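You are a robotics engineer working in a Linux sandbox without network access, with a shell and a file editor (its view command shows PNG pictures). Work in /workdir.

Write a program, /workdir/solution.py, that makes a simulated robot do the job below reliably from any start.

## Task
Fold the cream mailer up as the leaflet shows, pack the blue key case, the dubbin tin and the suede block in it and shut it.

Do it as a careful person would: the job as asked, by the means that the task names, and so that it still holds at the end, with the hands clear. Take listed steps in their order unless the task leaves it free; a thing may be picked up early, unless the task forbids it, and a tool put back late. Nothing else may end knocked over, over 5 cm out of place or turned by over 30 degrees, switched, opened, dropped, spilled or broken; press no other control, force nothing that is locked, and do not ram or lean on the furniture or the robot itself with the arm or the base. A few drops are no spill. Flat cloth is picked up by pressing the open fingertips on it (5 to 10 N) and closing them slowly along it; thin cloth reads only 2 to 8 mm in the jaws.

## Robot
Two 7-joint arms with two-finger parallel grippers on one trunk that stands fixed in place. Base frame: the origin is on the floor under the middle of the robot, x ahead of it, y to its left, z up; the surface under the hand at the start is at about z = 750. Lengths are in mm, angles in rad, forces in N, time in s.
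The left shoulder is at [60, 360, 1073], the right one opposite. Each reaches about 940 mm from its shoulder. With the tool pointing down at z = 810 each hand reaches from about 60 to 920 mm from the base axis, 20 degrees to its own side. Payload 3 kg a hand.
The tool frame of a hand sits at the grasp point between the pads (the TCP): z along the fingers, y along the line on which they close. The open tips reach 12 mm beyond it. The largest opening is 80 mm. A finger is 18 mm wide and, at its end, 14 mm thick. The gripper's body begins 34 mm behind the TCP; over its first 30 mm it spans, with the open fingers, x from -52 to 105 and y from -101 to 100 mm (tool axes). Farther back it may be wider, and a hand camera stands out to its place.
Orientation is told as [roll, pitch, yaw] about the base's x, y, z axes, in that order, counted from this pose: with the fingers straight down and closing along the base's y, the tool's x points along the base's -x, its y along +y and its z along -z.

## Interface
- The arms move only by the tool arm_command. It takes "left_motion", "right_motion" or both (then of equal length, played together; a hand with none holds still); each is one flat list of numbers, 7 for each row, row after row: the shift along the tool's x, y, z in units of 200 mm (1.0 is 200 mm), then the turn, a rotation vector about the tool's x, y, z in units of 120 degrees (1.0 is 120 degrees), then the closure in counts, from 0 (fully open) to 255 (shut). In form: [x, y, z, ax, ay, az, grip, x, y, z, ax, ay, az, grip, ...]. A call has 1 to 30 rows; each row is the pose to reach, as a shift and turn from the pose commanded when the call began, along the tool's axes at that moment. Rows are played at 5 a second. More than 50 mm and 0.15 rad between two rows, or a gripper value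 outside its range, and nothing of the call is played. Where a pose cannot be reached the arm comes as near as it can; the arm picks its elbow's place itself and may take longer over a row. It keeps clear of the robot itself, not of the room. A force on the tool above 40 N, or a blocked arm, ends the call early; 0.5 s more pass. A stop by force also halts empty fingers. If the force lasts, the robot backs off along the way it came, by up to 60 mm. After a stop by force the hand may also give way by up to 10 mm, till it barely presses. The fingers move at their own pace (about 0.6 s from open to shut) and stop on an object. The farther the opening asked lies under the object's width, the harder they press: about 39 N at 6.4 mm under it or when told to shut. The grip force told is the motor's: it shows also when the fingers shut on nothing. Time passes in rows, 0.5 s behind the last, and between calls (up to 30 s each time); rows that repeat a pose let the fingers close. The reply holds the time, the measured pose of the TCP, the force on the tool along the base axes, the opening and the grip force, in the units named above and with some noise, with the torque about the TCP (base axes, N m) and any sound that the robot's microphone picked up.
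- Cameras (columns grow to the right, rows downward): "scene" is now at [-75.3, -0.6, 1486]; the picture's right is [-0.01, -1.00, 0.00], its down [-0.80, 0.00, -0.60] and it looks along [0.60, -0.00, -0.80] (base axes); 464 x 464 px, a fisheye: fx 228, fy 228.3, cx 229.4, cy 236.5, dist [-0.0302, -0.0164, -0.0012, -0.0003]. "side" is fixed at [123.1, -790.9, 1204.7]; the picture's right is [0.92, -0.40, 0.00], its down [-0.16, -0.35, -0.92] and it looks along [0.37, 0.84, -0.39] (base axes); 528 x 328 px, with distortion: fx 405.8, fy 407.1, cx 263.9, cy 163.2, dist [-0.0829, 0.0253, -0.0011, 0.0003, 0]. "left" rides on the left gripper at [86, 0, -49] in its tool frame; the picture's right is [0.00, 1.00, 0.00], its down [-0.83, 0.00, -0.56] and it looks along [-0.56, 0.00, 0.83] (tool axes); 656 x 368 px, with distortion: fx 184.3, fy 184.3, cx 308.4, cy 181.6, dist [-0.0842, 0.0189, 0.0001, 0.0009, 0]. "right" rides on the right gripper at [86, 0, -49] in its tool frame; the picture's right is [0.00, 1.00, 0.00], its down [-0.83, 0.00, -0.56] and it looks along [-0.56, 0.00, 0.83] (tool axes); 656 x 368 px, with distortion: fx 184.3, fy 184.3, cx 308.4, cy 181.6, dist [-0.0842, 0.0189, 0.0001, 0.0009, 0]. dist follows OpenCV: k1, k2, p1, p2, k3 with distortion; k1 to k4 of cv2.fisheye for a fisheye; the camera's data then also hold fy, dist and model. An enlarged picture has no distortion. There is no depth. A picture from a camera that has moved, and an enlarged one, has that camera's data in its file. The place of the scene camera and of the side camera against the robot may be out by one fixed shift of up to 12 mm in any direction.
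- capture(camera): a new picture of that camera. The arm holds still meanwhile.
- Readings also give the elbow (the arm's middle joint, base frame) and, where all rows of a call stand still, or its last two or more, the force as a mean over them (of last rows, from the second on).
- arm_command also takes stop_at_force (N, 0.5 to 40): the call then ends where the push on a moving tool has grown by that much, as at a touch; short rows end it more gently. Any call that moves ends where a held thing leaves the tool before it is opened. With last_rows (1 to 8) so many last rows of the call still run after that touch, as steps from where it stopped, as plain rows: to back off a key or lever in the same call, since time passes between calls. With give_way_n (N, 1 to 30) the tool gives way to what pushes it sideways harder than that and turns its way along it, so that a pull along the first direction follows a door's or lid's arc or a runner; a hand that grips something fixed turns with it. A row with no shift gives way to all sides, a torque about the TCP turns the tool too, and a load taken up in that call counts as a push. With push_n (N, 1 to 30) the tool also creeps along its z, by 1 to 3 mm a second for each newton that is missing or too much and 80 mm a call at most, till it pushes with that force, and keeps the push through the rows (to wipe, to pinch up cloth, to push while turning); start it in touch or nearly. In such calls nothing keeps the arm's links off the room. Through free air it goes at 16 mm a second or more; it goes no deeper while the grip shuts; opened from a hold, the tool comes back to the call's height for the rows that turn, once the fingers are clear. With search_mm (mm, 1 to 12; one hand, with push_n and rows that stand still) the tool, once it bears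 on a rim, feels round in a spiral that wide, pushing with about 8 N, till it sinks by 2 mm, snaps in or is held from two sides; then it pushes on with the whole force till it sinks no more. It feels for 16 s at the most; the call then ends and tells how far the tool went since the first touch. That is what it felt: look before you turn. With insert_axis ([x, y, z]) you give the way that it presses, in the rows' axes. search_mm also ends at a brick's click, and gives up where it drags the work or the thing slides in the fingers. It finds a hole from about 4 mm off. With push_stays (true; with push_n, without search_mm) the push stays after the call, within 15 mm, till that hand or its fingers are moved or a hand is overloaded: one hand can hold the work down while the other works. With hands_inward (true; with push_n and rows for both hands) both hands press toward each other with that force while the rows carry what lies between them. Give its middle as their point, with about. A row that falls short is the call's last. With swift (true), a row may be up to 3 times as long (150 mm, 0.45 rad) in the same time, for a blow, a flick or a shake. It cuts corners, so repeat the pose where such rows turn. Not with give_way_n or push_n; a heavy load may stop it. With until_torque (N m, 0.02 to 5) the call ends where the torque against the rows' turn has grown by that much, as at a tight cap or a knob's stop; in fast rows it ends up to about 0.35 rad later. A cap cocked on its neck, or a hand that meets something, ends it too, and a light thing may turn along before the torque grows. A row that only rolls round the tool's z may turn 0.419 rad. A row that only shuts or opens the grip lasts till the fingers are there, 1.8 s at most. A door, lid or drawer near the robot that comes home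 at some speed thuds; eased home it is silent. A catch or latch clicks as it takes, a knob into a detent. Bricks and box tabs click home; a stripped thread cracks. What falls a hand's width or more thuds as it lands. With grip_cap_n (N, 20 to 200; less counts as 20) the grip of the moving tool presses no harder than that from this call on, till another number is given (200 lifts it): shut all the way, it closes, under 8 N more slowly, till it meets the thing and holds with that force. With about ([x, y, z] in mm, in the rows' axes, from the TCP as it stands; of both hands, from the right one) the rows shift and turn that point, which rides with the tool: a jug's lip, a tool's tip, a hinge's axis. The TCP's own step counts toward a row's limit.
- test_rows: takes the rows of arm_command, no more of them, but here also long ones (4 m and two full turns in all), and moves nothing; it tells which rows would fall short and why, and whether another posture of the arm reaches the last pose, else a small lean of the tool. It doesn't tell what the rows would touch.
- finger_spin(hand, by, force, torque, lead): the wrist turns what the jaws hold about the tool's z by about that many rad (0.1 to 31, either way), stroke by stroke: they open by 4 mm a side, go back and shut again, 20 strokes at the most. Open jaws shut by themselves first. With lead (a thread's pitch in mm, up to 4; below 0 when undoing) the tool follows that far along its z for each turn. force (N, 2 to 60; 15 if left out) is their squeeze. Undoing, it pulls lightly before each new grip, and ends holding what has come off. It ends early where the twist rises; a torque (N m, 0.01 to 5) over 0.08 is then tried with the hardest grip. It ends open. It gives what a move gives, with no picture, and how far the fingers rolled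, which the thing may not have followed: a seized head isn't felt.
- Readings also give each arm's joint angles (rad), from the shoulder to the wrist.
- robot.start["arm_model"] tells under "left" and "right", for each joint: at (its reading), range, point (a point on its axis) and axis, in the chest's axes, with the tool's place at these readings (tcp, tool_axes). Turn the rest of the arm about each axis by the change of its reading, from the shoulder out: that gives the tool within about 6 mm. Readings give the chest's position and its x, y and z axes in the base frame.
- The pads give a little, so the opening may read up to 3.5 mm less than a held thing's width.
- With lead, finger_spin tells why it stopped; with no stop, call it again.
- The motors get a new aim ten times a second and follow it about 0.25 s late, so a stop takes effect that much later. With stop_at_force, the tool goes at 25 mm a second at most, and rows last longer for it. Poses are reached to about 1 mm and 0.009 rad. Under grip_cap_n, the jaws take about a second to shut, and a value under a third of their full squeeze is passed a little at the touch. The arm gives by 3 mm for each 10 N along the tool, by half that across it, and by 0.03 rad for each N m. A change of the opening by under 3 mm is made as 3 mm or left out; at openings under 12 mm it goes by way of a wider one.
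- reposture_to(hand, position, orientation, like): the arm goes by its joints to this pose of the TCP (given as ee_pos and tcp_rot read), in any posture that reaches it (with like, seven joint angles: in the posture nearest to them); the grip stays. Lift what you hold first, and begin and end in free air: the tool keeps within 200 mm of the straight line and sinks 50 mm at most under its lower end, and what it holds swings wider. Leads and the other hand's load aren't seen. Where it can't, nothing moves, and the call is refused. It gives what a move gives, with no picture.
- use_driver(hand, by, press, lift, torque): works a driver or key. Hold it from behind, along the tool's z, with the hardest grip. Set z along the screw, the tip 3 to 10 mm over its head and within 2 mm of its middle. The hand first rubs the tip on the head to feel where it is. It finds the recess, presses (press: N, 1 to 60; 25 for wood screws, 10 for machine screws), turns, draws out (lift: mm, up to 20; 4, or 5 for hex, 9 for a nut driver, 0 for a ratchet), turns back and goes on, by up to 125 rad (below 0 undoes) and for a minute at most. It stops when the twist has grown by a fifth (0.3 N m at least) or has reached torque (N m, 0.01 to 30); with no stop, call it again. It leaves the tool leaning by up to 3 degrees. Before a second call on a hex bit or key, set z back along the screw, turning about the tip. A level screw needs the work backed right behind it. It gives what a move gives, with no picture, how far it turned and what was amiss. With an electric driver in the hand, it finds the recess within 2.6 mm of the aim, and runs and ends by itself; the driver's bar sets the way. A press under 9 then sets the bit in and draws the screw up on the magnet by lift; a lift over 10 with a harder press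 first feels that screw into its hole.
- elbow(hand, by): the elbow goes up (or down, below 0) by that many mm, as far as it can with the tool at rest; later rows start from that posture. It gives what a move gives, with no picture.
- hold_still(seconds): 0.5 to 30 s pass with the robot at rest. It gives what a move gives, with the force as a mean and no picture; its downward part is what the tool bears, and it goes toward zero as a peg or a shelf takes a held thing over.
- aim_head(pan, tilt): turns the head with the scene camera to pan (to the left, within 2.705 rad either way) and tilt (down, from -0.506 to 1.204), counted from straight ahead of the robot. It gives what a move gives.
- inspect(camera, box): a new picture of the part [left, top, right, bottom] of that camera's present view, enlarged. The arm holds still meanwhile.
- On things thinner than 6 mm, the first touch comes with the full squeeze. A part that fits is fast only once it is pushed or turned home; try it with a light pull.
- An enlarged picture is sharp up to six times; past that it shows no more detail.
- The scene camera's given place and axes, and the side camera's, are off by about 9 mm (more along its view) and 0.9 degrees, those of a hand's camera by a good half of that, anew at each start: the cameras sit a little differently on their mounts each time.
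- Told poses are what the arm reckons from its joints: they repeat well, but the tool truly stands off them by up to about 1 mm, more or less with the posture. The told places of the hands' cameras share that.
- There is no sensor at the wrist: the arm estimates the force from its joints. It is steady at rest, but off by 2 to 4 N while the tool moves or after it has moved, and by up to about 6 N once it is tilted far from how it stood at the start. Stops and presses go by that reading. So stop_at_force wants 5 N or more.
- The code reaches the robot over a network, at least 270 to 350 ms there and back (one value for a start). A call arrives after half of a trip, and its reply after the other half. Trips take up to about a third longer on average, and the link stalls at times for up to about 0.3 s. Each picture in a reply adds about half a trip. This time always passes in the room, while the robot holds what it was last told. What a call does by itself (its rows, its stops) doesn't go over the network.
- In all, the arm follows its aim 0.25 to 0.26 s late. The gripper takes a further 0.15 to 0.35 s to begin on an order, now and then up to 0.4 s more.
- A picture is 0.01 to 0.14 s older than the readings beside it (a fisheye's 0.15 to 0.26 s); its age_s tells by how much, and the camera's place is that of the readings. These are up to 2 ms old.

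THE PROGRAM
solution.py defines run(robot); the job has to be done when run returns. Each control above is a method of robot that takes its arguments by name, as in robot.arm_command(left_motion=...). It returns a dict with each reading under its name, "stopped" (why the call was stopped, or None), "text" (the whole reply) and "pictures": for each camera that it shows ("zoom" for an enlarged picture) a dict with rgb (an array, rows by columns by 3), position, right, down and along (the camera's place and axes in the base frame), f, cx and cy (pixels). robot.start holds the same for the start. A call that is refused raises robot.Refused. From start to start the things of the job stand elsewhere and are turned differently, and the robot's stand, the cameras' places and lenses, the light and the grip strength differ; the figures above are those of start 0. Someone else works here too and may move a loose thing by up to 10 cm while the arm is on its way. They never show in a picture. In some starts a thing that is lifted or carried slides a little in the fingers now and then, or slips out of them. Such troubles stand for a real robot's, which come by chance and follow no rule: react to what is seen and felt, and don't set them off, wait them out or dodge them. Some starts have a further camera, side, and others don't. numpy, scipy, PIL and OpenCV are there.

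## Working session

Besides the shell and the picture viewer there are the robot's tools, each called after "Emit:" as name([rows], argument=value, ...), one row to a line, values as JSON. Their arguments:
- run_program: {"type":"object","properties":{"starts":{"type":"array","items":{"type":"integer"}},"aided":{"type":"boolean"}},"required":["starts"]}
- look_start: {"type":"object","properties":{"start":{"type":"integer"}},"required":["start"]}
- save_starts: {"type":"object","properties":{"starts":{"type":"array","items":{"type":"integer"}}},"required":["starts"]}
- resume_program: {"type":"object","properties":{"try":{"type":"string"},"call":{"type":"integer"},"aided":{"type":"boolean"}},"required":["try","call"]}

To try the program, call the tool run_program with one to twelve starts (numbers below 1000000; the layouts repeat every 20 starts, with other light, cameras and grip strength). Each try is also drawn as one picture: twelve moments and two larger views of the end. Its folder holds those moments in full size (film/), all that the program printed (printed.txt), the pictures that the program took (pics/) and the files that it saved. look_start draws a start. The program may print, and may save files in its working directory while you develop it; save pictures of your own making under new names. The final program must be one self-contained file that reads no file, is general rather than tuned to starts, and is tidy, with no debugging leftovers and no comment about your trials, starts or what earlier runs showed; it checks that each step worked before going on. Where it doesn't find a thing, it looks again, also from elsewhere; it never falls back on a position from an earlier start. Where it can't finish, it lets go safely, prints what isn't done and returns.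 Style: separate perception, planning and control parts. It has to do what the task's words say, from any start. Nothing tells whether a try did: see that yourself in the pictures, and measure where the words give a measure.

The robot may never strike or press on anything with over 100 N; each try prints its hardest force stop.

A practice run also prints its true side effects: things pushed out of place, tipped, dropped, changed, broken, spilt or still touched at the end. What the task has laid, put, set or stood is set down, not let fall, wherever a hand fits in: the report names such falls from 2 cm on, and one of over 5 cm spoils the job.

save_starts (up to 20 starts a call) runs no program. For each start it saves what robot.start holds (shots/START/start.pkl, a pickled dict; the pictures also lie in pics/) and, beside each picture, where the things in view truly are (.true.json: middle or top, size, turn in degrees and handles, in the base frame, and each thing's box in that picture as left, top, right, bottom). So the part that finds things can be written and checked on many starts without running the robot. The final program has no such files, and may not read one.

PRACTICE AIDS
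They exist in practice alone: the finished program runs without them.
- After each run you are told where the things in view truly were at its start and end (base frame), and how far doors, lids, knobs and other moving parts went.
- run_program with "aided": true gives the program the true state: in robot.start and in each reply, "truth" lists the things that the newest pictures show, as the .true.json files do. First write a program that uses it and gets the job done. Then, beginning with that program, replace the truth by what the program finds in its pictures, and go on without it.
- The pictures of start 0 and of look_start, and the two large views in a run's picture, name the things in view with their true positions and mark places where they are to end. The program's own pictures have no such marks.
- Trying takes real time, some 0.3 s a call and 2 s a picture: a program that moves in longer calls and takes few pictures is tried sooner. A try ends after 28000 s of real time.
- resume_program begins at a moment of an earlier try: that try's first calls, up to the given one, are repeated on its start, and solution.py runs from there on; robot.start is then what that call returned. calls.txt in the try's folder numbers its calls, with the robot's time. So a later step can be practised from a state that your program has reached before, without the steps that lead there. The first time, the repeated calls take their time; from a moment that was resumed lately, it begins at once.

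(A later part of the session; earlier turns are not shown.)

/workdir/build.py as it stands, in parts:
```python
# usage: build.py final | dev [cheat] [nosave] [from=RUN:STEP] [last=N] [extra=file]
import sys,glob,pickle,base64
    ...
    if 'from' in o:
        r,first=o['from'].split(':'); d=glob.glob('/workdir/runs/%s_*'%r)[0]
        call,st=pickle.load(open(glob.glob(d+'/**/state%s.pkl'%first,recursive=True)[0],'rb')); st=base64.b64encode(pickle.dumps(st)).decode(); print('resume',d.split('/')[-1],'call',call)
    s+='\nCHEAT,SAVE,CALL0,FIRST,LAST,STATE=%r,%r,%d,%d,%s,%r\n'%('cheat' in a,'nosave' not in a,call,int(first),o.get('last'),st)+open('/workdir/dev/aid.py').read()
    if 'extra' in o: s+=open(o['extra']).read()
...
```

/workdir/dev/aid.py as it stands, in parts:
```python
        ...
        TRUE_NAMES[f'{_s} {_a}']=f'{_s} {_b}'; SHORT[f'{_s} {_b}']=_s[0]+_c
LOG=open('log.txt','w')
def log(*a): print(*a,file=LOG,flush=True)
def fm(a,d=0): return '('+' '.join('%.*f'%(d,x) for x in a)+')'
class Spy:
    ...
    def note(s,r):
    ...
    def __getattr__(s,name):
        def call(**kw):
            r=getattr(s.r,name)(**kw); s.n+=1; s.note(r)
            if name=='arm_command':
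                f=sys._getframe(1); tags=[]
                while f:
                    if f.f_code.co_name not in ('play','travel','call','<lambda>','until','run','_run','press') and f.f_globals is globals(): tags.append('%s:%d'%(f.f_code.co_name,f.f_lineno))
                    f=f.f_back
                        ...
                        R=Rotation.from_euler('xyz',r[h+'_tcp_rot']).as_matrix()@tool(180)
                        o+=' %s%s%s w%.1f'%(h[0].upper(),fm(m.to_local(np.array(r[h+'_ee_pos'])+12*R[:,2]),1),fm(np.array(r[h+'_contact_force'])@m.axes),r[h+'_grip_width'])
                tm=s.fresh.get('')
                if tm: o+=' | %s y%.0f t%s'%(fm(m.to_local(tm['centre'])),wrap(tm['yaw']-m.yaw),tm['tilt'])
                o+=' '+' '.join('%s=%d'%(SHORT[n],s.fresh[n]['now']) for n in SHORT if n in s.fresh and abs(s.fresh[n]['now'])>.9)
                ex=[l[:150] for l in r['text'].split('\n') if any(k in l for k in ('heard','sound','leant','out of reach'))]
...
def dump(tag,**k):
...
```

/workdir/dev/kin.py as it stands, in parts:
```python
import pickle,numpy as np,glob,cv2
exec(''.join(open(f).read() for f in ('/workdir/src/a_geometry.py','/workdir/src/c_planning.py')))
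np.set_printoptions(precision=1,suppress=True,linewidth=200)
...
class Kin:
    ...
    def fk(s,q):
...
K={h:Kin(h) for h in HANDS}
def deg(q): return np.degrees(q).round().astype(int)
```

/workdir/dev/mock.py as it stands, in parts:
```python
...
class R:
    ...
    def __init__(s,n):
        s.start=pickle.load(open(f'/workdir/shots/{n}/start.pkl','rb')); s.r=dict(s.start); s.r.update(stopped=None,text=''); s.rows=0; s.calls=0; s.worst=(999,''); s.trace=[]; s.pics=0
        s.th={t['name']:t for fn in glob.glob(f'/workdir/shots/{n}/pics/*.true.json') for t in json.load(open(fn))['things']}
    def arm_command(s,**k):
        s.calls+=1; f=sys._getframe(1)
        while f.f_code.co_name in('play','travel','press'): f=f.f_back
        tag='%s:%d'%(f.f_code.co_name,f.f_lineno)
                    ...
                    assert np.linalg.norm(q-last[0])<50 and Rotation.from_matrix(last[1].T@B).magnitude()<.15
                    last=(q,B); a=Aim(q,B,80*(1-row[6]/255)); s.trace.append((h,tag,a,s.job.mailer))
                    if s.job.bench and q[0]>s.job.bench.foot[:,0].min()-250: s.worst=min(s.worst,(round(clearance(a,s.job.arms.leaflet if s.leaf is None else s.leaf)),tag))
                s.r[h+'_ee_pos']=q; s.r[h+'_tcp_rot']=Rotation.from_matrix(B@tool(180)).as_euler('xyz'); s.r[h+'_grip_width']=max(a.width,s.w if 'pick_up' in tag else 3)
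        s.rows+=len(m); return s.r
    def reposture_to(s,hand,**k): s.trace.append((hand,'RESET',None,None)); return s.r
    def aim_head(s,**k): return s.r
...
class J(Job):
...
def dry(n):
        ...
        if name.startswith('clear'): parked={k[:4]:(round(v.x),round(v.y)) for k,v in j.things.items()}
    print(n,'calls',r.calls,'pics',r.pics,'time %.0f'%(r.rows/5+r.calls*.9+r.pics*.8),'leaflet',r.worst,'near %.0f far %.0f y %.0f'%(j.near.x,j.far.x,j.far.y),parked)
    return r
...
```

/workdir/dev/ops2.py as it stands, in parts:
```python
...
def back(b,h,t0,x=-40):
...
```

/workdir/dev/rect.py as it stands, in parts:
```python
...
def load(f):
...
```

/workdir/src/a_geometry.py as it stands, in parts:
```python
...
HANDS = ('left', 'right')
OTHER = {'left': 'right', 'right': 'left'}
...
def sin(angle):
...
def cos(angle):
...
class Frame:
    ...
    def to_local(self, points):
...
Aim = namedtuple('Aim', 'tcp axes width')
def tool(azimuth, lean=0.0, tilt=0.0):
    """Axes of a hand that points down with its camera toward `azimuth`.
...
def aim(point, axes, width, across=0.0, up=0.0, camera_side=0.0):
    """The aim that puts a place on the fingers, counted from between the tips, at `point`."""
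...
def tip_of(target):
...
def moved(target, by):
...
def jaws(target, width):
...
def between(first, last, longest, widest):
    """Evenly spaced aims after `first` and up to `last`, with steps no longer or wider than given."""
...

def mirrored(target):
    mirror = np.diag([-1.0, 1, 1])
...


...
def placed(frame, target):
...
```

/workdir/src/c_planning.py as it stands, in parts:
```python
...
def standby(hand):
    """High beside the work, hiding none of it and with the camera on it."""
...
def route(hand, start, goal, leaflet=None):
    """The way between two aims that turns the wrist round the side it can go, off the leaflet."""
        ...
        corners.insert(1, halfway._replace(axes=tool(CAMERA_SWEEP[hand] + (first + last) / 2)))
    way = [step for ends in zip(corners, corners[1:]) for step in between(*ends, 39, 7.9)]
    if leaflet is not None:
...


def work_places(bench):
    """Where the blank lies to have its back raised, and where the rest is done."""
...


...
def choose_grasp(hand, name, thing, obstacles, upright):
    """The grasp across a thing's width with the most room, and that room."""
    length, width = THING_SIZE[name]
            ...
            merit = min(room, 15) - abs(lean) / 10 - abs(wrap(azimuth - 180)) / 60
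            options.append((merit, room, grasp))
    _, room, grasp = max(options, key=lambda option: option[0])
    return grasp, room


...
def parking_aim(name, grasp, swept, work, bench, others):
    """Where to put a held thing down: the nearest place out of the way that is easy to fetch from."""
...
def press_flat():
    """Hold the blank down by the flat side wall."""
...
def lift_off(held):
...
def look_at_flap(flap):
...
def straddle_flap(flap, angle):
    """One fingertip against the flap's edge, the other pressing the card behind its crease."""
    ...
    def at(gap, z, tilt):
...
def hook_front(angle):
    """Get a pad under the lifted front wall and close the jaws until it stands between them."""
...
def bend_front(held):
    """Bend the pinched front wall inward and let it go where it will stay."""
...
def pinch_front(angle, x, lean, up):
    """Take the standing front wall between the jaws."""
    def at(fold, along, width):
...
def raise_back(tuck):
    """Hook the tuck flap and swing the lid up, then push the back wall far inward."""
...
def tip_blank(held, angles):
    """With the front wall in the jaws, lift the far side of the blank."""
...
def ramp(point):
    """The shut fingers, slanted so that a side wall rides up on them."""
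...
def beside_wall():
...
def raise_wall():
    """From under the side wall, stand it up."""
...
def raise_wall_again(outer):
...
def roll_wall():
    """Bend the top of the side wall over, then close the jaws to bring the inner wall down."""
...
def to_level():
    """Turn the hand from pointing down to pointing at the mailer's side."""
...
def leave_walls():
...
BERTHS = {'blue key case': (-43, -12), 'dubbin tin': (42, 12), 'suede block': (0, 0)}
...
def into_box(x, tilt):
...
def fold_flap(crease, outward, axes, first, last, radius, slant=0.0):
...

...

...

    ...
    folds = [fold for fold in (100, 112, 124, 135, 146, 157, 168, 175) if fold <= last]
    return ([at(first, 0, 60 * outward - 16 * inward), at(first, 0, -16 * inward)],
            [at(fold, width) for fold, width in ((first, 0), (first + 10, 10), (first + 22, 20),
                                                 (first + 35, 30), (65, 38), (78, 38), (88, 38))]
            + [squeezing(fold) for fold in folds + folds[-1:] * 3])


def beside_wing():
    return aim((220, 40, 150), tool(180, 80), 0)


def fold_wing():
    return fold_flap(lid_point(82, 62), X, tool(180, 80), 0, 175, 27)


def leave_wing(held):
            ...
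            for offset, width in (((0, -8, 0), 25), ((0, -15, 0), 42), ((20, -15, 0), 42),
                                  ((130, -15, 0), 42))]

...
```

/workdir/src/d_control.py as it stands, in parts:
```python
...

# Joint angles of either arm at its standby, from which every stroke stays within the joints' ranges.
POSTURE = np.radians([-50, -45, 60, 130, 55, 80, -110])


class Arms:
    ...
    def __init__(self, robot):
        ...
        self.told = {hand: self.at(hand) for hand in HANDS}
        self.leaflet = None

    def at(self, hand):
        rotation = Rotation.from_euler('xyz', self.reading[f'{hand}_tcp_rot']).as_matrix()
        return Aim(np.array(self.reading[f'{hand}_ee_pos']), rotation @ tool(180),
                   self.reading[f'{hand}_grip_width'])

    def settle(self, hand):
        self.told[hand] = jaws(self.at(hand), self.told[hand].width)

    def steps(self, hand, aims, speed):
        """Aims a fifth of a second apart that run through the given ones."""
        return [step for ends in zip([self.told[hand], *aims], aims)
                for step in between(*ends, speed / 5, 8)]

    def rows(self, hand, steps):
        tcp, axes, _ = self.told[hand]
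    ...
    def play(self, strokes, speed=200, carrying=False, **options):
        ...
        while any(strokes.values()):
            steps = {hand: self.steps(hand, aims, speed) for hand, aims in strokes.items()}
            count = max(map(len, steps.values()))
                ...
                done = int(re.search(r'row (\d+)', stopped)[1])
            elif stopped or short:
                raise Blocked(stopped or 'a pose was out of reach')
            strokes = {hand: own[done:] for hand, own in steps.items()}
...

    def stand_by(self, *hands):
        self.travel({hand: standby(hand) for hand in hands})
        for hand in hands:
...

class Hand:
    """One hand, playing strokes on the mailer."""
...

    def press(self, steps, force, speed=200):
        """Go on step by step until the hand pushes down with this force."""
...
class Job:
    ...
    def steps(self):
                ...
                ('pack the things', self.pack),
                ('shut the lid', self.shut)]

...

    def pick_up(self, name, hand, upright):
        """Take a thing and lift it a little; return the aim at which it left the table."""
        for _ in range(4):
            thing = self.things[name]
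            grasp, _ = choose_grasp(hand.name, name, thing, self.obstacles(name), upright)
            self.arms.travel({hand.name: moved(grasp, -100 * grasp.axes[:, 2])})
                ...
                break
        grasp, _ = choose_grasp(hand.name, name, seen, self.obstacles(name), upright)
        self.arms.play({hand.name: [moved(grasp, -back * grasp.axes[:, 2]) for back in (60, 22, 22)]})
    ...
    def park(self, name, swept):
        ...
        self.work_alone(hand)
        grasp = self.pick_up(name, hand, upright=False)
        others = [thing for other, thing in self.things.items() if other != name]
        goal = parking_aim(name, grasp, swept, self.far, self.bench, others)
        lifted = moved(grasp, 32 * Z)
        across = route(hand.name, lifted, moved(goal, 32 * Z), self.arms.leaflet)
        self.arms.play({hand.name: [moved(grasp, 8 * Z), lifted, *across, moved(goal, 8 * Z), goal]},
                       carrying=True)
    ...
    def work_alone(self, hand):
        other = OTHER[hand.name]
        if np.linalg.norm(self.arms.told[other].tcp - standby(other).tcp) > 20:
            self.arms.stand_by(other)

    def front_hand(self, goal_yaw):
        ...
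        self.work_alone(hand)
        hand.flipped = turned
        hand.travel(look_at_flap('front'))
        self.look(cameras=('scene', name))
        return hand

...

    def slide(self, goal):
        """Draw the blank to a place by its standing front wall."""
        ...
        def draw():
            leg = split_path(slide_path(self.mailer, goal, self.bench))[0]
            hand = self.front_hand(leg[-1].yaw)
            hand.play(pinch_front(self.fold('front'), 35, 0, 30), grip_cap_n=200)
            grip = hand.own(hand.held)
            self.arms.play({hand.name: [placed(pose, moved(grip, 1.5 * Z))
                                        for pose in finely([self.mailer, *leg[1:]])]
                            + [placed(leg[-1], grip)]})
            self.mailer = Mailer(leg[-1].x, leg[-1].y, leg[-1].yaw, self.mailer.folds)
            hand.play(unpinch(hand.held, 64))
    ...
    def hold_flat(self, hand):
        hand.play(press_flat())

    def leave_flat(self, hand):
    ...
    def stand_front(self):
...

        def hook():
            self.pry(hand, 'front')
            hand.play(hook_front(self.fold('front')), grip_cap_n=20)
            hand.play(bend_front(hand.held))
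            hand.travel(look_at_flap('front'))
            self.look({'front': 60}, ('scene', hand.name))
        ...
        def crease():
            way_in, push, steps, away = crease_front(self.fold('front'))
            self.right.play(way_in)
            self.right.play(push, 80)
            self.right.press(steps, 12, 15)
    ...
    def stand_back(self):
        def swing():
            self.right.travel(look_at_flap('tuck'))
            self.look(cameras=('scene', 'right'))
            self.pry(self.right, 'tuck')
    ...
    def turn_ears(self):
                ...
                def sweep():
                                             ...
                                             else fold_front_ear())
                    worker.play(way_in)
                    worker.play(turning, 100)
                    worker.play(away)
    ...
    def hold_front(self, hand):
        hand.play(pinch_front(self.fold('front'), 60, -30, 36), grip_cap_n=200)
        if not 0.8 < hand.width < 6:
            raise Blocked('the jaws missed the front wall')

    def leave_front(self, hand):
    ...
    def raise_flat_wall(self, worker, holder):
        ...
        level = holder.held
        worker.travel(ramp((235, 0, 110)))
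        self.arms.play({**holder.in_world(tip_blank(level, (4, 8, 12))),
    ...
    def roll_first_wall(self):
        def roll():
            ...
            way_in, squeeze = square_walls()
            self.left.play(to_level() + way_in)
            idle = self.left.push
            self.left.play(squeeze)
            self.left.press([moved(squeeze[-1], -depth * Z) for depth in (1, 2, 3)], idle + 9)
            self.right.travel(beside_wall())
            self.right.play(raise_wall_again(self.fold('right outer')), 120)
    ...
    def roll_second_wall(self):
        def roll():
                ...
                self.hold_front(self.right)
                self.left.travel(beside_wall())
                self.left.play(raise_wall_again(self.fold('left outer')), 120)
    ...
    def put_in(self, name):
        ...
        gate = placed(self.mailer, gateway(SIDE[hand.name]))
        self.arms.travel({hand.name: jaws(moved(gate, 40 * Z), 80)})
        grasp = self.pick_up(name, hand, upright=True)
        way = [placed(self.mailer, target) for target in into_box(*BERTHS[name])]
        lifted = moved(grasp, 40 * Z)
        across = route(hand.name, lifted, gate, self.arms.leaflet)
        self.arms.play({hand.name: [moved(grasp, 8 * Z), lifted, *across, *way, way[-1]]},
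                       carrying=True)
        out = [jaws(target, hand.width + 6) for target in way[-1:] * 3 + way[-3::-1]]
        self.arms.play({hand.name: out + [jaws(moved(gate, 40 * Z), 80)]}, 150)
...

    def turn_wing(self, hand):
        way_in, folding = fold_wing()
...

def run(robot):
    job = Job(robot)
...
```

```bash
cd /workdir; cp -r src src_bak1; cat >> src/a_geometry.py <<'E'


class Arm:
    """The joints of one arm. A posture is a row of seven angles in rad; many are moved at once."""

    def __init__(self, model, chest):
        self.points, self.tcp = np.add(model['point'], chest), np.add(model['tcp'], chest)
        self.axes, self.tool_axes = np.array(model['axis']), np.array(model['tool_axes']).T
        self.zero, self.ranges = np.array(model['at']), np.array(model['range']).T

    def forward(self, postures):
        """Tool points, tool axes and Jacobians, whose lengths are in units of 300 mm."""
        rotation, shift, points, axes = np.eye(3)[None], np.zeros(3), [], []
        for point, axis, angles in zip(self.points, self.axes, (postures - self.zero).T):
            rotation, place = (rotation @ Rotation.from_rotvec(np.outer(angles, axis)).as_matrix(),
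                               rotation @ point + shift)
            shift = place - rotation @ point
            points.append(rotation @ point + shift)
            axes.append(rotation @ axis)
        tcp = rotation @ self.tcp + shift
        jacobian = np.dstack([np.cross(axes, tcp - points) / 300, axes]).transpose(1, 2, 0)
        return tcp, rotation @ self.tool_axes, jacobian

    def toward(self, postures, target):
        """The postures after the least motion to a near aim, and by how many mm they miss it."""
        for _ in range(3):
            tcp, axes, jacobian = self.forward(postures)
            spin = Rotation.from_matrix(target.axes @ axes.transpose(0, 2, 1)).as_rotvec()
            error = np.hstack([(target.tcp - tcp) / 300, spin])[..., None]
            across = jacobian.transpose(0, 2, 1)
            step = across @ np.linalg.solve(jacobian @ across + 1e-4 * np.eye(6), error)
            postures = postures + np.clip(step[..., 0], -0.4, 0.4)
        return postures, 300 * np.linalg.norm(error, axis=(1, 2))

    def room(self, postures):
        """The degrees that are left to the joint nearest to its end."""
        return np.degrees(np.minimum(postures - self.ranges[0], self.ranges[1] - postures)).min(1)

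    def swings(self, posture, target):
        """The postures at an aim with the elbow swung round either way from the given one."""
        postures, last = np.array([posture, posture]), None
        found = [posture]
        for _ in range(14):
            idle = np.linalg.svd(self.forward(postures)[2])[2][:, -1]
            last = idle * np.array([[1], [-1]]) if last is None else idle * np.sign(
                (idle * last).sum(1, keepdims=True))
            postures, _ = self.toward(postures + 0.2 * last, target)
            found += list(postures)
        return np.array(found)
E
cat > /tmp/t.py <<'E'
exec(open('/workdir/dev/kin.py').read())
import time
st=pickle.load(open('/workdir/shots/17/start.pkl','rb'))
for h in HANDS:
    A=Arm(st['arm_model'][h],st['chest position']); q=np.array([st[h+'_joint angles']])
    p,R,_=A.forward(q); print(p,st[h+'_ee_pos'],np.linalg.norm(A.axes,axis=1))
    t=time.time()
    for w in route(h,Aim(p[0],R[0],0),standby(h)): q,e=A.toward(q,w)
    F=A.swings(q[0],standby(h)); print(time.time()-t)
    for f,r in zip(F,A.room(F)): print(deg(f),round(r),K[h].fk(f)[3][3])
E
python3 /tmp/t.py
```

```text
[[ 499.4  184.6 1003.8]] [499.0, 184.4, 1003.7] [1. 1. 1. 1. 1. 1. 1.]
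0.11562991142272949
[ 25 -27 -20 134   6  70 -85] 40 [   5.8  416.4 1390.1]
[ 33 -28 -26 134   3  70 -82] 40 [   8.7  437.  1386.2]
[ 17 -26 -13 134  10  70 -88] 40 [   3.8  396.9 1392.6]
[ 41 -30 -33 134  -1  70 -78] 40 [  12.7  459.1 1380.6]
[  9 -25  -6 133  13  71 -91] 41 [   2.5  378.2 1394. ]
[ 48 -33 -39 134  -6  70 -75] 40 [  18.2  482.9 1372.7]
[  1 -25   1 133  16  72 -93] 41 [   1.9  359.9 1394.4]
[ 55 -37 -44 134 -11  71 -70] 40 [  25.6  508.1 1362. ]
[ -7 -25   8 133  19  73 -96] 41 [   1.9  341.6 1393.9]
[ 61 -41 -48 133 -16  72 -66] 41 [  35.1  534.3 1348. ]
[-15 -26  15 133  22  74 -99] 41 [   2.6  322.8 1392.3]
[ 67 -46 -52 133 -21  74 -61] 41 [  47.1  560.6 1330.4]
[ -23  -27   21  133   25   75 -101] 41 [   4.   303.1 1389.7]
[ 73 -51 -55 132 -27  76 -56] 42 [  61.6  585.9 1308.9]
[ -31  -28   28  132   29   77 -104] 42 [   6.3  282.1 1385.6]
[ 78 -57 -56 132 -33  79 -51] 42 [  78.5  608.8 1283.7]
[ -39  -31   34  132   32   79 -107] 42 [  10.   259.4 1379.7]
[ 83 -63 -57 131 -38  83 -47] 36 [  97.8  628.2 1255.4]
[ -47  -34   40  131   36   82 -110] 43 [  15.2  234.8 1371.3]
[ 88 -70 -58 130 -43  88 -42] 29 [ 119.   643.2 1224.6]
[ -54  -37   45  131   40   85 -114] 43 [  22.7  208.4 1359.9]
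[ 92 -76 -57 129 -48  93 -38] 23 [ 141.7  652.9 1192.1]
[ -61  -42   49  130   44   89 -117] 44 [  32.8  180.9 1344.8]
[ 97 -83 -56 129 -53  98 -34] 16 [ 165.3  656.9 1159. ]
[ -68  -47   52  129   48   93 -121] 45 [  46.   153.6 1325.7]
[102 -89 -54 128 -57 104 -31] 10 [ 189.4  655.1 1126.1]
[ -74  -53   54  129   52   98 -124] 45 [  62.3  128.  1302.9]
[107 -95 -52 127 -61 110 -28] 4 [ 213.2  647.6 1094.6]
[ -80  -59   55  128   56  104 -128] 40 [  81.5  105.6 1276.7]
[[ 614.1 -318.4 1043.4]] [614.5, -319.0, 1044.0] [1. 1. 1. 1. 1. 1. 1.]
0.14115500450134277
[ 13 -25  -9 134  12  71 -90] 40 [   3.  -386.7 1393.5]
[ 21 -26 -16 134   8  70 -87] 40 [   4.6 -405.7 1391.6]
[  5 -25  -2 133  15  71 -92] 41 [   2.1 -368.2 1394.3]
[ 29 -27 -23 134   5  70 -84] 40 [   6.9 -425.7 1388.5]
[ -3 -25   5 133  18  72 -95] 41 [   1.8 -349.9 1394.2]
[ 36 -29 -29 134   1  70 -80] 40 [  10.3 -447.  1383.9]
[-12 -25  12 133  21  73 -97] 41 [   2.2 -331.4 1393.2]
[ 44 -32 -35 134  -3  70 -77] 40 [  15.  -469.8 1377.3]
[ -20  -26   18  133   24   75 -100] 41 [   3.2 -312.2 1391.1]
[ 51 -35 -41 134  -8  70 -73] 40 [  21.4 -494.3 1368.2]
[ -28  -28   25  132   27   76 -103] 42 [   5.1 -291.8 1387.7]
[ 58 -38 -46 133 -13  71 -68] 41 [  29.7 -520.1 1356.1]
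[ -36  -30   31  132   30   78 -106] 42 [   8.1 -270.  1382.6]
[ 64 -43 -50 133 -18  73 -64] 41 [  40.3 -546.5 1340.4]
[ -44  -32   37  132   34   80 -109] 42 [  12.5 -246.2 1375.4]
[ 70 -48 -53 133 -24  75 -59] 41 [  53.4 -572.4 1321. ]
[ -51  -36   42  131   38   83 -112] 43 [  18.9 -220.6 1365.5]
[ 76 -54 -56 132 -30  78 -54] 42 [  69.1 -596.8 1297.8]
[ -58  -40   47  130   42   87 -116] 44 [  27.8 -193.5 1352.1]
[ 81 -60 -57 131 -35  81 -49] 39 [  87.1 -618.2 1271.1]
[ -65  -45   50  130   46   91 -119] 44 [  39.5 -165.9 1334.9]
[ 85 -66 -58 131 -40  85 -45] 33 [ 107.3 -635.7 1241.5]
[ -71  -50   53  129   50   96 -123] 45 [  54.4 -139.3 1313.7]
[ 90 -73 -58 130 -45  90 -40] 26 [ 129.3 -648.3 1209.8]
[ -77  -56   54  128   54  101 -126] 43 [  72.3 -115.3 1288.9]
[ 95 -79 -57 129 -50  95 -36] 20 [ 152.5 -655.5 1176.9]
[ -82  -62   55  128   58  107 -129] 37 [  93.   -95.1 1261.2]
[ 99 -86 -55 128 -54 101 -33] 13 [ 176.4 -656.8 1143.8]
[ -88  -69   54  127   62  113 -132] 30 [ 115.8  -79.9 1231.5]
```

```bash
cd /workdir; python3 - <<'E'
import re
def sub(f,a,b,n=1):
    s=open(f).read(); assert s.count(a)>=1,(f,a); 
    if n==1: assert s.count(a)==1,(f,a,s.count(a))
    open(f,'w').write(s.replace(a,b))
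G,P,C='src/a_geometry.py','src/c_planning.py','src/d_control.py'
sub(G,"for _ in range(14):","for _ in range(12):")
sub(G,'''def mirrored(target):''','''def through(aims, longest, widest):
    return [step for ends in zip(aims, aims[1:]) for step in between(*ends, longest, widest)]


def mirrored(target):''')
sub(P,"way = [step for ends in zip(corners, corners[1:]) for step in between(*ends, 39, 7.9)]","way = through(corners, 39, 7.9)")
sub(P,'''def work_places(bench):''','''def standby_postures(hand, arm, posture):
    """The postures in which an arm can wait at its standby, the one nearest to `posture` first."""
    postures = np.array([posture])
    tcp, axes, _ = arm.forward(postures)
    for step in route(hand, Aim(tcp[0], axes[0], 80), standby(hand)):
        postures, _ = arm.toward(postures, step)
    return arm.swings(postures[0], standby(hand))


def easiest_posture(hand, arm, postures, aims):
    """Which posture at the standby keeps the joints off their ends through some aims and back.

    The first of the postures is the present one, which is kept unless another is clearly better.
    """
    way = (route(hand, standby(hand), aims[0]) + through(aims, 40, 10)
           + route(hand, aims[-1], standby(hand)))
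    room, moving = np.full(len(postures), 24.0), postures
    for step in way:
        moving, miss = arm.toward(moving, step)
        room = np.minimum(room, arm.room(moving) - 5 * miss)
    merit = room - 3 * np.linalg.norm(postures - postures[1], axis=1)
    merit[0] += 4
    return merit.argmax()


def work_places(bench):''')
sub(P,'''    return ([at(first, 0, 60 * outward - 16 * inward), at(first, 0, -16 * inward)],
            [at(fold, width) for fold, width in ((first, 0), (first + 10, 10), (first + 22, 20),
                                                 (first + 35, 30), (65, 38), (78, 38), (88, 38))]
            + [squeezing(fold) for fold in folds + folds[-1:] * 3])''','''    first = min(first, 65)
    behind = 16 * (sin(first) * outward - cos(first) * inward)
    return ([at(first, 0, behind + 60 * outward), at(first, 0, behind)],
            [at(*step) for step in zip(np.linspace(first, 88, 7), (0, 10, 20, 30, 38, 38, 38))]
            + [squeezing(fold) for fold in folds + folds[-1:] * 3])''')
sub(P,'''def beside_wing():
    return aim((220, 40, 150), tool(180, 80), 0)


def fold_wing():
    return fold_flap(lid_point(82, 62), X, tool(180, 80), 0, 175, 27)
''','''def beside_wing():
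    return [aim((220, -30, 170), tool(-90), 0), aim((220, 40, 150), tool(180, 80), 0)]


def fold_wing(angle):
    return fold_flap(lid_point(82, 62), X, tool(180, 80), angle, 175, 27)
''')
sub(P,'''                                  ((130, -15, 0), 42))]''','''                                  ((130, -15, 0), 42))] + [jaws(beside_wing()[0], 42)]''')
sub(C,'''# Joint angles of either arm at its standby, from which every stroke stays within the joints' ranges.
POSTURE = np.radians([-50, -45, 60, 130, 55, 80, -110])
''','''class OutOfReach(Blocked):
    """The arm could not follow a motion."""
''')
sub(C,'''        self.leaflet = None

''','''        self.leaflet = None
        self.models = {hand: Arm(robot.start['arm_model'][hand], robot.start['chest position'])
                       for hand in HANDS}
        self.postures = {hand: standby_postures(hand, self.models[hand], self.posture(hand))
                         for hand in HANDS}

    def posture(self, hand):
        return self.reading[f'{hand}_joint angles']

''')
sub(C,'''    def steps(self, hand, aims, speed):
        """Aims a fifth of a second apart that run through the given ones."""
        return [step for ends in zip([self.told[hand], *aims], aims)
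                for step in between(*ends, speed / 5, 8)]

''','')
sub(C,"steps = {hand: self.steps(hand, aims, speed) for hand, aims in strokes.items()}","""steps = {hand: through([self.told[hand], *aims], speed / 5, 8)
                     for hand, aims in strokes.items()}""")
sub(C,'''            elif stopped or short:
                raise Blocked(stopped or 'a pose was out of reach')''','''            elif stopped or short:
                raise Blocked(stopped) if stopped else OutOfReach('a pose was out of reach')''')
s=open(C).read(); i=s.index("    def stand_by(self, *hands):\n        self.travel"); j=s.index("class Hand:")
s=s[:i]+'''    def reposture(self, hand, posture):
        """Go to the standby joint by joint."""
        tcp, axes, _ = standby(hand)
        self.reading = self.robot.reposture_to(
            hand=hand, position=tcp.tolist(), like=posture.tolist(),
            orientation=Rotation.from_matrix(axes @ tool(180)).as_euler('xyz').tolist())
        self.settle(hand)

    def stand_by(self, *hands):
        away = [hand for hand in hands
                if len(between(self.told[hand], standby(hand), 5, 2)) > 1]
        try:
            self.travel({hand: standby(hand) for hand in away})
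        except OutOfReach:
            for hand in away:
                self.reposture(hand, self.postures[hand][0])

    def prepare(self, hand, aims):
        """At the standby, take a posture that will do for all of some aims."""
        self.stand_by(hand)
        postures = np.vstack([self.posture(hand), self.postures[hand]])
        choice = easiest_posture(hand, self.models[hand], postures, aims)
        if choice:
            self.reposture(hand, postures[choice])

    def set_out(self, hand, aims):
        self.prepare(hand, aims)
        self.travel({hand: aims[0]})


'''+s[j:]
open(C,'w').write(s)
sub(C,'''    def press(self, steps, force, speed=200):''','''    def prepare(self, *strokes):
        self.arms.prepare(self.name, self.in_world(sum(strokes, []))[self.name])

    def set_out(self, *strokes):
        """Go to where the first stroke begins, in a posture that will do for all of them."""
        self.prepare(*strokes)
        self.travel(strokes[0][0])

    def press(self, steps, force, speed=200):''')
# things
sub(C,'''    def pick_up(self, name, hand, upright):
        """Take a thing and lift it a little; return the aim at which it left the table."""
        for _ in range(4):''','''    def grasp_for(self, name, hand, upright):
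        return choose_grasp(hand.name, name, self.things[name], self.obstacles(name), upright)

    def pick_up(self, name, hand, upright):
        """Take a thing between the jaws and return the aim at which it is held."""
        for _ in range(4):''')
sub(C,"grasp, _ = choose_grasp(hand.name, name, thing, self.obstacles(name), upright)","grasp = self.grasp_for(name, hand, upright)")
sub(C,"grasp, _ = choose_grasp(hand.name, name, seen, self.obstacles(name), upright)","grasp = self.grasp_for(name, hand, upright)")
sub(P,'''    """The grasp across a thing's width with the most room, and that room."""''','''    """The grasp across a thing's width with the most room."""''')
sub(P,'''            options.append((merit, room, grasp))
    _, room, grasp = max(options, key=lambda option: option[0])
    return grasp, room''','''            options.append((merit, grasp))
    return max(options, key=lambda option: option[0])[1]''')
sub(C,'''        grasp = self.pick_up(name, hand, upright=False)
        others = [thing for other, thing in self.things.items() if other != name]
        goal''','''        others = [thing for other, thing in self.things.items() if other != name]
        grasp = self.grasp_for(name, hand, upright=False)
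        self.arms.prepare(hand.name, [grasp, parking_aim(name, grasp, swept, self.far, self.bench, others)])
        grasp = self.pick_up(name, hand, upright=False)
        goal''')
sub(C,'''        other = OTHER[hand.name]
        if np.linalg.norm(self.arms.told[other].tcp - standby(other).tcp) > 20:
            self.arms.stand_by(other)
''','''        self.arms.stand_by(OTHER[hand.name])
''')
sub(C,'''        hand.flipped = turned
        hand.travel(look_at_flap('front'))
        self.look(cameras=('scene', name))
        return hand''','''        hand.flipped = turned
        return hand''')
sub(C,'''            hand = self.front_hand(leg[-1].yaw)
            hand.play(pinch_front(self.fold('front'), 35, 0, 30), grip_cap_n=200)
''','''            hand = self.front_hand(leg[-1].yaw)
            grip = hand.own(pinch_front(90, 35, 0, 30)[-1])
            self.arms.set_out(hand.name, [placed(self.mailer, hand.own(look_at_flap('front'))),
                                          *(placed(pose, grip) for pose in leg)])
            self.look(cameras=('scene', hand.name))
            self.pinch(hand, pinch_front(self.fold('front'), 35, 0, 30))
''')
sub(C,'''    def slide(self, goal):''','''    def pinch(self, hand, stroke):
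        hand.play(stroke, grip_cap_n=200)
        if not 0.8 < hand.width < 6:
            raise Blocked('the jaws missed the front wall')

    def slide(self, goal):''')
sub(C,'''        hand.play(press_flat())
''','''        hand.set_out(press_flat())
        hand.play(press_flat())
''')
sub(C,'''        def hook():
            self.pry(hand, 'front')''','''        def hook():
            hand.set_out([look_at_flap('front')], straddle_flap('front', 20)[0], hook_front(20),
                         bend_front(hook_front(20)[-1]))
            self.look(cameras=('scene', hand.name))
            self.pry(hand, 'front')''')
sub(C,'''            self.right.play(way_in)
            self.right.play(push, 80)''','''            self.right.set_out(way_in, push, steps, away)
            self.right.play(push, 80)''')
sub(C,'''            self.right.travel(look_at_flap('tuck'))
''','''            self.right.set_out([look_at_flap('tuck')], *raise_back(20))
''')
sub(C,'''                    worker.play(way_in)
''','''                    worker.set_out(way_in, turning, away)
                    worker.play(way_in[1:])
''')
sub(C,'''        hand.play(pinch_front(self.fold('front'), 60, -30, 36), grip_cap_n=200)
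        if not 0.8 < hand.width < 6:
            raise Blocked('the jaws missed the front wall')
''','''        stroke = pinch_front(self.fold('front'), 60, -30, 36)
        hand.set_out(stroke, tip_blank(stroke[-1], [12]))
        self.pinch(hand, stroke[1:])
''')
sub(C,"worker.travel(ramp((235, 0, 110)))","worker.set_out([ramp((235, 0, 110)), ramp((212, 0, 64))], raise_wall(), *roll_wall())")
sub(C,'''            self.left.play(to_level() + way_in)
''','''            self.left.set_out(to_level(), way_in, squeeze, leave_walls())
            self.left.play(to_level() + way_in)
''')
sub(C,"self.right.travel(beside_wall())","self.right.set_out([beside_wall()], raise_wall_again(45), *roll_wall())")
sub(C,"self.left.travel(beside_wall())","self.left.set_out([beside_wall()], raise_wall_again(45), *roll_wall())")
sub(C,'''        self.arms.travel({hand.name: jaws(moved(gate, 40 * Z), 80)})
        grasp = self.pick_up(name, hand, upright=True)
        way = [placed(self.mailer, target) for target in into_box(*BERTHS[name])]
''','''        way = [placed(self.mailer, target) for target in into_box(*BERTHS[name])]
        grasp = self.grasp_for(name, hand, upright=True)
        self.arms.set_out(hand.name, [jaws(moved(gate, 40 * Z), 80), *route(hand.name, gate, grasp),
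                                      *route(hand.name, grasp, gate), *way])
        grasp = self.pick_up(name, hand, upright=True)
''')
s=open(C).read(); i=s.index("    def turn_wing(self, hand):"); j=s.index("def run(robot):")
s=s[:i]+'''    def clamp_wing(self, hand):
        """Fold a wing flat against the lid and keep both between the jaws."""
        way_in, folding = fold_wing(max(0, self.fold(f'{hand.name} wing') - 3))
        hand.set_out(beside_wing(), way_in, folding, leave_wing(folding[-1]))
        hand.play(beside_wing() + way_in)
        hand.play(folding, 80)

    def turn_wings(self):
        def turn_wing():
            self.hold_front(holder)
            self.clamp_wing(worker)
            worker.play([worker.held] * 25)
            worker.play(leave_wing(worker.held), 120)
            self.stand_by(worker)
            self.leave_front(holder)
            self.look({wing: 95})

        for worker, holder in ((self.left, self.right),):
            wing = f'{worker.name} wing'
            self.until(lambda: self.fold(wing) > 88, turn_wing, [worker, holder], 3,
                       f'the {wing} springs back')

    def shut(self):
        left, right = self.left, self.right
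        self.hold_front(left)
        self.clamp_wing(right)
        self.leave_front(left)
        self.look({'right wing': 172}, ('scene', 'left'))
        way_in, folding = fold_tuck(self.fold('tuck'))
        lowering, pressing = lower_lid()
        left.set_out(over_tuck(), way_in, folding, lowering, pressing)
        left.play(over_tuck() + way_in)
        left.play(folding, 80)
        left.play([lid_and_tuck(0, tuck, -25) for tuck in (135, 125, 112, 112, 112)])
        right.play(leave_wing(right.held), 120)
        self.stand_by(right)
        left.play(lowering, 80)
        left.play(pressing, 60)
        left.play(lift_off(left.held))
        self.stand_by(left)
        self.look({'lid': 90, 'tuck': 90, 'left wing': 90, 'right wing': 90})
        if self.fold('lid') < 85:
            raise Failed('the lid stands open')


'''+s[j:]
s=s.replace("""                ('shut the lid', self.shut)]""","""                ('turn the wings in', self.turn_wings),
                ('shut the lid', self.shut)]""")
open(C,'w').write(s)
E
python3 - <<'E'
s=open('/workdir/dev/mock.py').read()
s=s.replace("s.calls=0;","s.calls=0; s.q={h:np.array(s.start[h+'_joint angles']) for h in HANDS}; s.M={h:Arm(s.start['arm_model'][h],s.start['chest position']) for h in HANDS}; s.low={}; s.resets=0;")
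s=s.replace("while f.f_code.co_name in('play','travel','press')","while f.f_code.co_name in('play','travel','press','set_out','prepare','stand_by','pinch')")
s=s.replace("s.trace.append((h,tag,a,s.job.mailer))","""s.trace.append((h,tag,a,s.job.mailer))
                    qq,e=s.M[h].toward(s.q[h][None],a); s.q[h]=qq[0]; s.r[h+'_joint angles']=qq[0]; m_=np.degrees(np.minimum(qq[0]-s.M[h].ranges[0],s.M[h].ranges[1]-qq[0]))
                    if m_.min()-5*e[0]<10: s.low[h[0]+' '+tag]=min(s.low.get(h[0]+' '+tag,(99,0)),(round(m_.min()-5*e[0]),int(m_.argmin())+1))""")
s=s.replace("def reposture_to(s,hand,**k): s.trace.append((hand,'RESET',None,None)); return s.r","def reposture_to(s,hand,like,**k): s.resets+=1; s.q[hand]=s.r[hand+'_joint angles']=np.array(like); return s.r")
s=s.replace("'leaflet',r.worst,","'resets',r.resets,'leaflet',r.worst,").replace(",parked)",",'; '.join('%s %d/j%d'%(t,*v) for t,v in r.low.items()))")
open('/workdir/dev/mock.py','w').write(s)
E
time python3 dev/mock.py 0 1 9 17
```

```text
0 calls 189 pics 74 time 625 resets 16 leaflet (32, 'swing:1466') near 304 far 427 y 0 l hold_flat:1422 7/j4; l hold_flat:1423 8/j4; r crease:1449 7/j4; r swing:1466 -126/j4; l leave_flat:1426 5/j4; l leave_flat:1427 6/j4; r sweep:1489 6/j4; l sweep:1489 6/j4; r roll:1550 8/j4
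1 calls 189 pics 74 time 620 resets 10 leaflet (37, 'swing:1466') near 390 far 490 y 0 
9 calls 202 pics 74 time 658 resets 11 leaflet (25, 'swing:1466') near 374 far 490 y 96 l hold_flat:1422 9/j2; l leave_flat:1426 10/j4; l leave_flat:1427 9/j2; l sweep:1489 8/j4
17 calls 195 pics 74 time 638 resets 14 leaflet (13, 'pick_up:1325') near 349 far 475 y 0 r park:1340 4/j4; r park:1344 1/j4; r park:1335 4/j4; l hold_flat:1422 4/j4; l hold_flat:1423 6/j4; l leave_flat:1426 1/j4; l leave_flat:1427 4/j4; r pick_up:1319 8/j4; r pick_up:1324 8/j4
real	1m59.443s
user	1m53.425s
sys	0m0.504s
```

```bash
cd /workdir; sed -n 1464,1467p <(cat src/*.py); cat > /tmp/t.py <<'E'
__name__='x'
exec(open('/workdir/dev/mock.py').read())
np.set_printoptions(precision=1,suppress=True,linewidth=200)
_t=R.arm_command
def ac(s,**k):
    n=len(s.trace); q0={h:s.q[h].copy() for h in HANDS}; r=_t(s,**k)
    if any('swing' in t for h,t,a,m in s.trace[n:n+1]):
        q=q0['right'][None]
        for h,t,a,m in s.trace[n:]:
            q,e=s.M[h].toward(q,a); print(t,np.degrees(q[0]).round(),e.round(1),m.to_local(tip_of(a)).round()) if s.M[h].room(q)[0]<12 or e[0]>.5 else 0
    return r
R.arm_command=ac
J.steps=lambda s,f=Job.steps:f(s)[:4]
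dry(0)
E
python3 /tmp/t.py | head -50
```

```text
            self.pry(self.right, 'tuck')
            hook, push, steps, away = raise_back(self.fold('tuck'))
            self.right.play(hook)
            self.right.play(push, 120)Traceback (most recent call last):
  File "/tmp/t.py", line 14, in <module>
    dry(0)
    ~~~^^^
  File "<string>", line 46, in dry
  File "<string>", line 1358, in clear_place
  File "<string>", line 1277, in until
x.Failed: the dubbin tin is in the way
```

```bash
cd /workdir; sed -i "s/in('play','travel','press',/in('ac','play','travel','press',/" dev/mock.py; python3 /tmp/t.py | head -50
```

```text
swing:1466 [-49.   2. 100. 139.  28.  68. -56.] [32.2] [-40. -66. 181.]
swing:1466 [-50. -19. 100. 137.  47.  82. -70.] [1.6] [-40. -82. 171.]
0 calls 66 pics 34 time 216 resets 3 leaflet (32, 'swing:1466') near 304 far 427 y 0 l hold_flat:1422 7/j4; l hold_flat:1423 8/j4; r crease:1449 7/j4; r swing:1466 -126/j4; l leave_flat:1426 5/j4; l leave_flat:1427 6/j4
```

```bash
cd /workdir; python3 - <<'E'
f='src/a_geometry.py'; s=open(f).read()
a=s[s.index("    def room(self, postures):"):s.index("    def swings(")]
s=s.replace(a,'''    def room(self, postures):
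        """About how many degrees are left to a joint's end or to a singular posture."""
        to_ends = np.degrees(np.minimum(postures - self.ranges[0], self.ranges[1] - postures))
        stiffest = np.linalg.svd(self.forward(postures)[2], compute_uv=False)[:, -1]
        return np.minimum(to_ends.min(1), 100 * stiffest)

''')
open(f,'w').write(s)
f='dev/aid.py'; s=open(f).read()
s=s.replace("            r=getattr(s.r,name)(**kw); s.n+=1; s.note(r)\n","""            if name in('arm_command','reposture_to'): before=(dict(s.job.arms.told),{h:np.array(s.job.arms.posture(h)) for h in HANDS})
            r=getattr(s.r,name)(**kw); s.n+=1; s.note(r)
            if name in('arm_command','reposture_to'): pickle.dump((s.n,name,kw,{h:tuple(a) for h,a in before[0].items()},before[1],{k:v for k,v in r.items() if k not in('pictures','truth')}),CALLS); CALLS.flush()
            if name=='reposture_to': log('#%d %.0fs reposture'%(s.n,s.t),kw['hand'],fm(np.degrees(before[1][kw['hand']])),fm(np.degrees(kw['like'])),fm(np.degrees(r[kw['hand']+'_joint angles'])),r['stopped'] or '')
""")
s=s.replace("LOG=open('log.txt','w')","LOG=open('log.txt','w'); CALLS=open('calls.pkl','wb')")
s=s.replace("('play','travel','call',","('play','travel','call','set_out','prepare','pinch',")
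s=s.replace("r[h+'_grip_width'])\n","r[h+'_grip_width'])\n                        q=np.array(r[h+'_joint angles']); g=s.job.arms.models[h].ranges; mg=np.degrees(np.minimum(q-g[0],g[1]-q))\n                        if mg.min()<10: o+=' j%d:%d'%(mg.argmin()+1,mg.min())\n",1)
open(f,'w').write(s)
f='build.py'; s=open(f).read()
s=s.replace("glob.glob('/workdir/runs/%s_*'%r)[0]","glob.glob('/workdir/runs/%s'%(r if '_' in r else r+'_*'))[0]")
open(f,'w').write(s)
E
(python3 dev/mock.py 0 5 14 > /tmp/m1.txt &  python3 dev/mock.py 4 11 18 > /tmp/m2.txt; wait); cat /tmp/m1.txt /tmp/m2.txt
```

```text
0 calls 189 pics 74 time 625 resets 18 leaflet (32, 'swing:1468') near 304 far 427 y 0 l hold_flat:1424 7/j4; l hold_flat:1425 8/j4; r crease:1451 7/j4; l leave_flat:1428 5/j4; l leave_flat:1429 6/j4; r draw:1407 8/j4; r draw:1410 6/j4; r draw:1412 9/j4; r sweep:1491 6/j4; l sweep:1491 6/j4; r roll:1552 8/j4
5 calls 195 pics 74 time 638 resets 11 leaflet (-15, 'pick_up:1327') near 360 far 490 y 0 r park:1342 6/j4; r park:1346 -7/j4; r park:1337 5/j4; l hold_flat:1424 7/j4; l hold_flat:1425 7/j4; l leave_flat:1428 4/j4; l leave_flat:1429 7/j4; r pick_up:1321 8/j4; r pick_up:1326 6/j4; r put_in:1606 7/j4
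14 calls 206 pics 78 time 674 resets 12 leaflet (33, 'swing:1468') near 430 far 490 y 0 r pick_up:1321 9/j4; r pick_up:1326 9/j4
4 calls 195 pics 74 time 641 resets 12 leaflet (17, 'swing:1468') near 381 far 490 y 0 r pick_up:1321 4/j4; r pick_up:1326 5/j4; r pick_up:1327 9/j4; r park:1342 8/j4; r park:1346 8/j4; r work_alone:1366 9/j4; l hold_flat:1424 9/j4; l leave_flat:1428 6/j4; l leave_flat:1429 9/j4
11 calls 202 pics 74 time 657 resets 10 leaflet (46, 'pick_up:1321') near 430 far 490 y 0 r pick_up:1321 -594/j4; r pick_up:1326 -134/j2; r park:1346 -1044/j4; r hook:1435 -29/j2; r hook:1440 6/j7
18 calls 201 pics 74 time 653 resets 10 leaflet (-7, 'park:1342') near 430 far 490 y 20 
```

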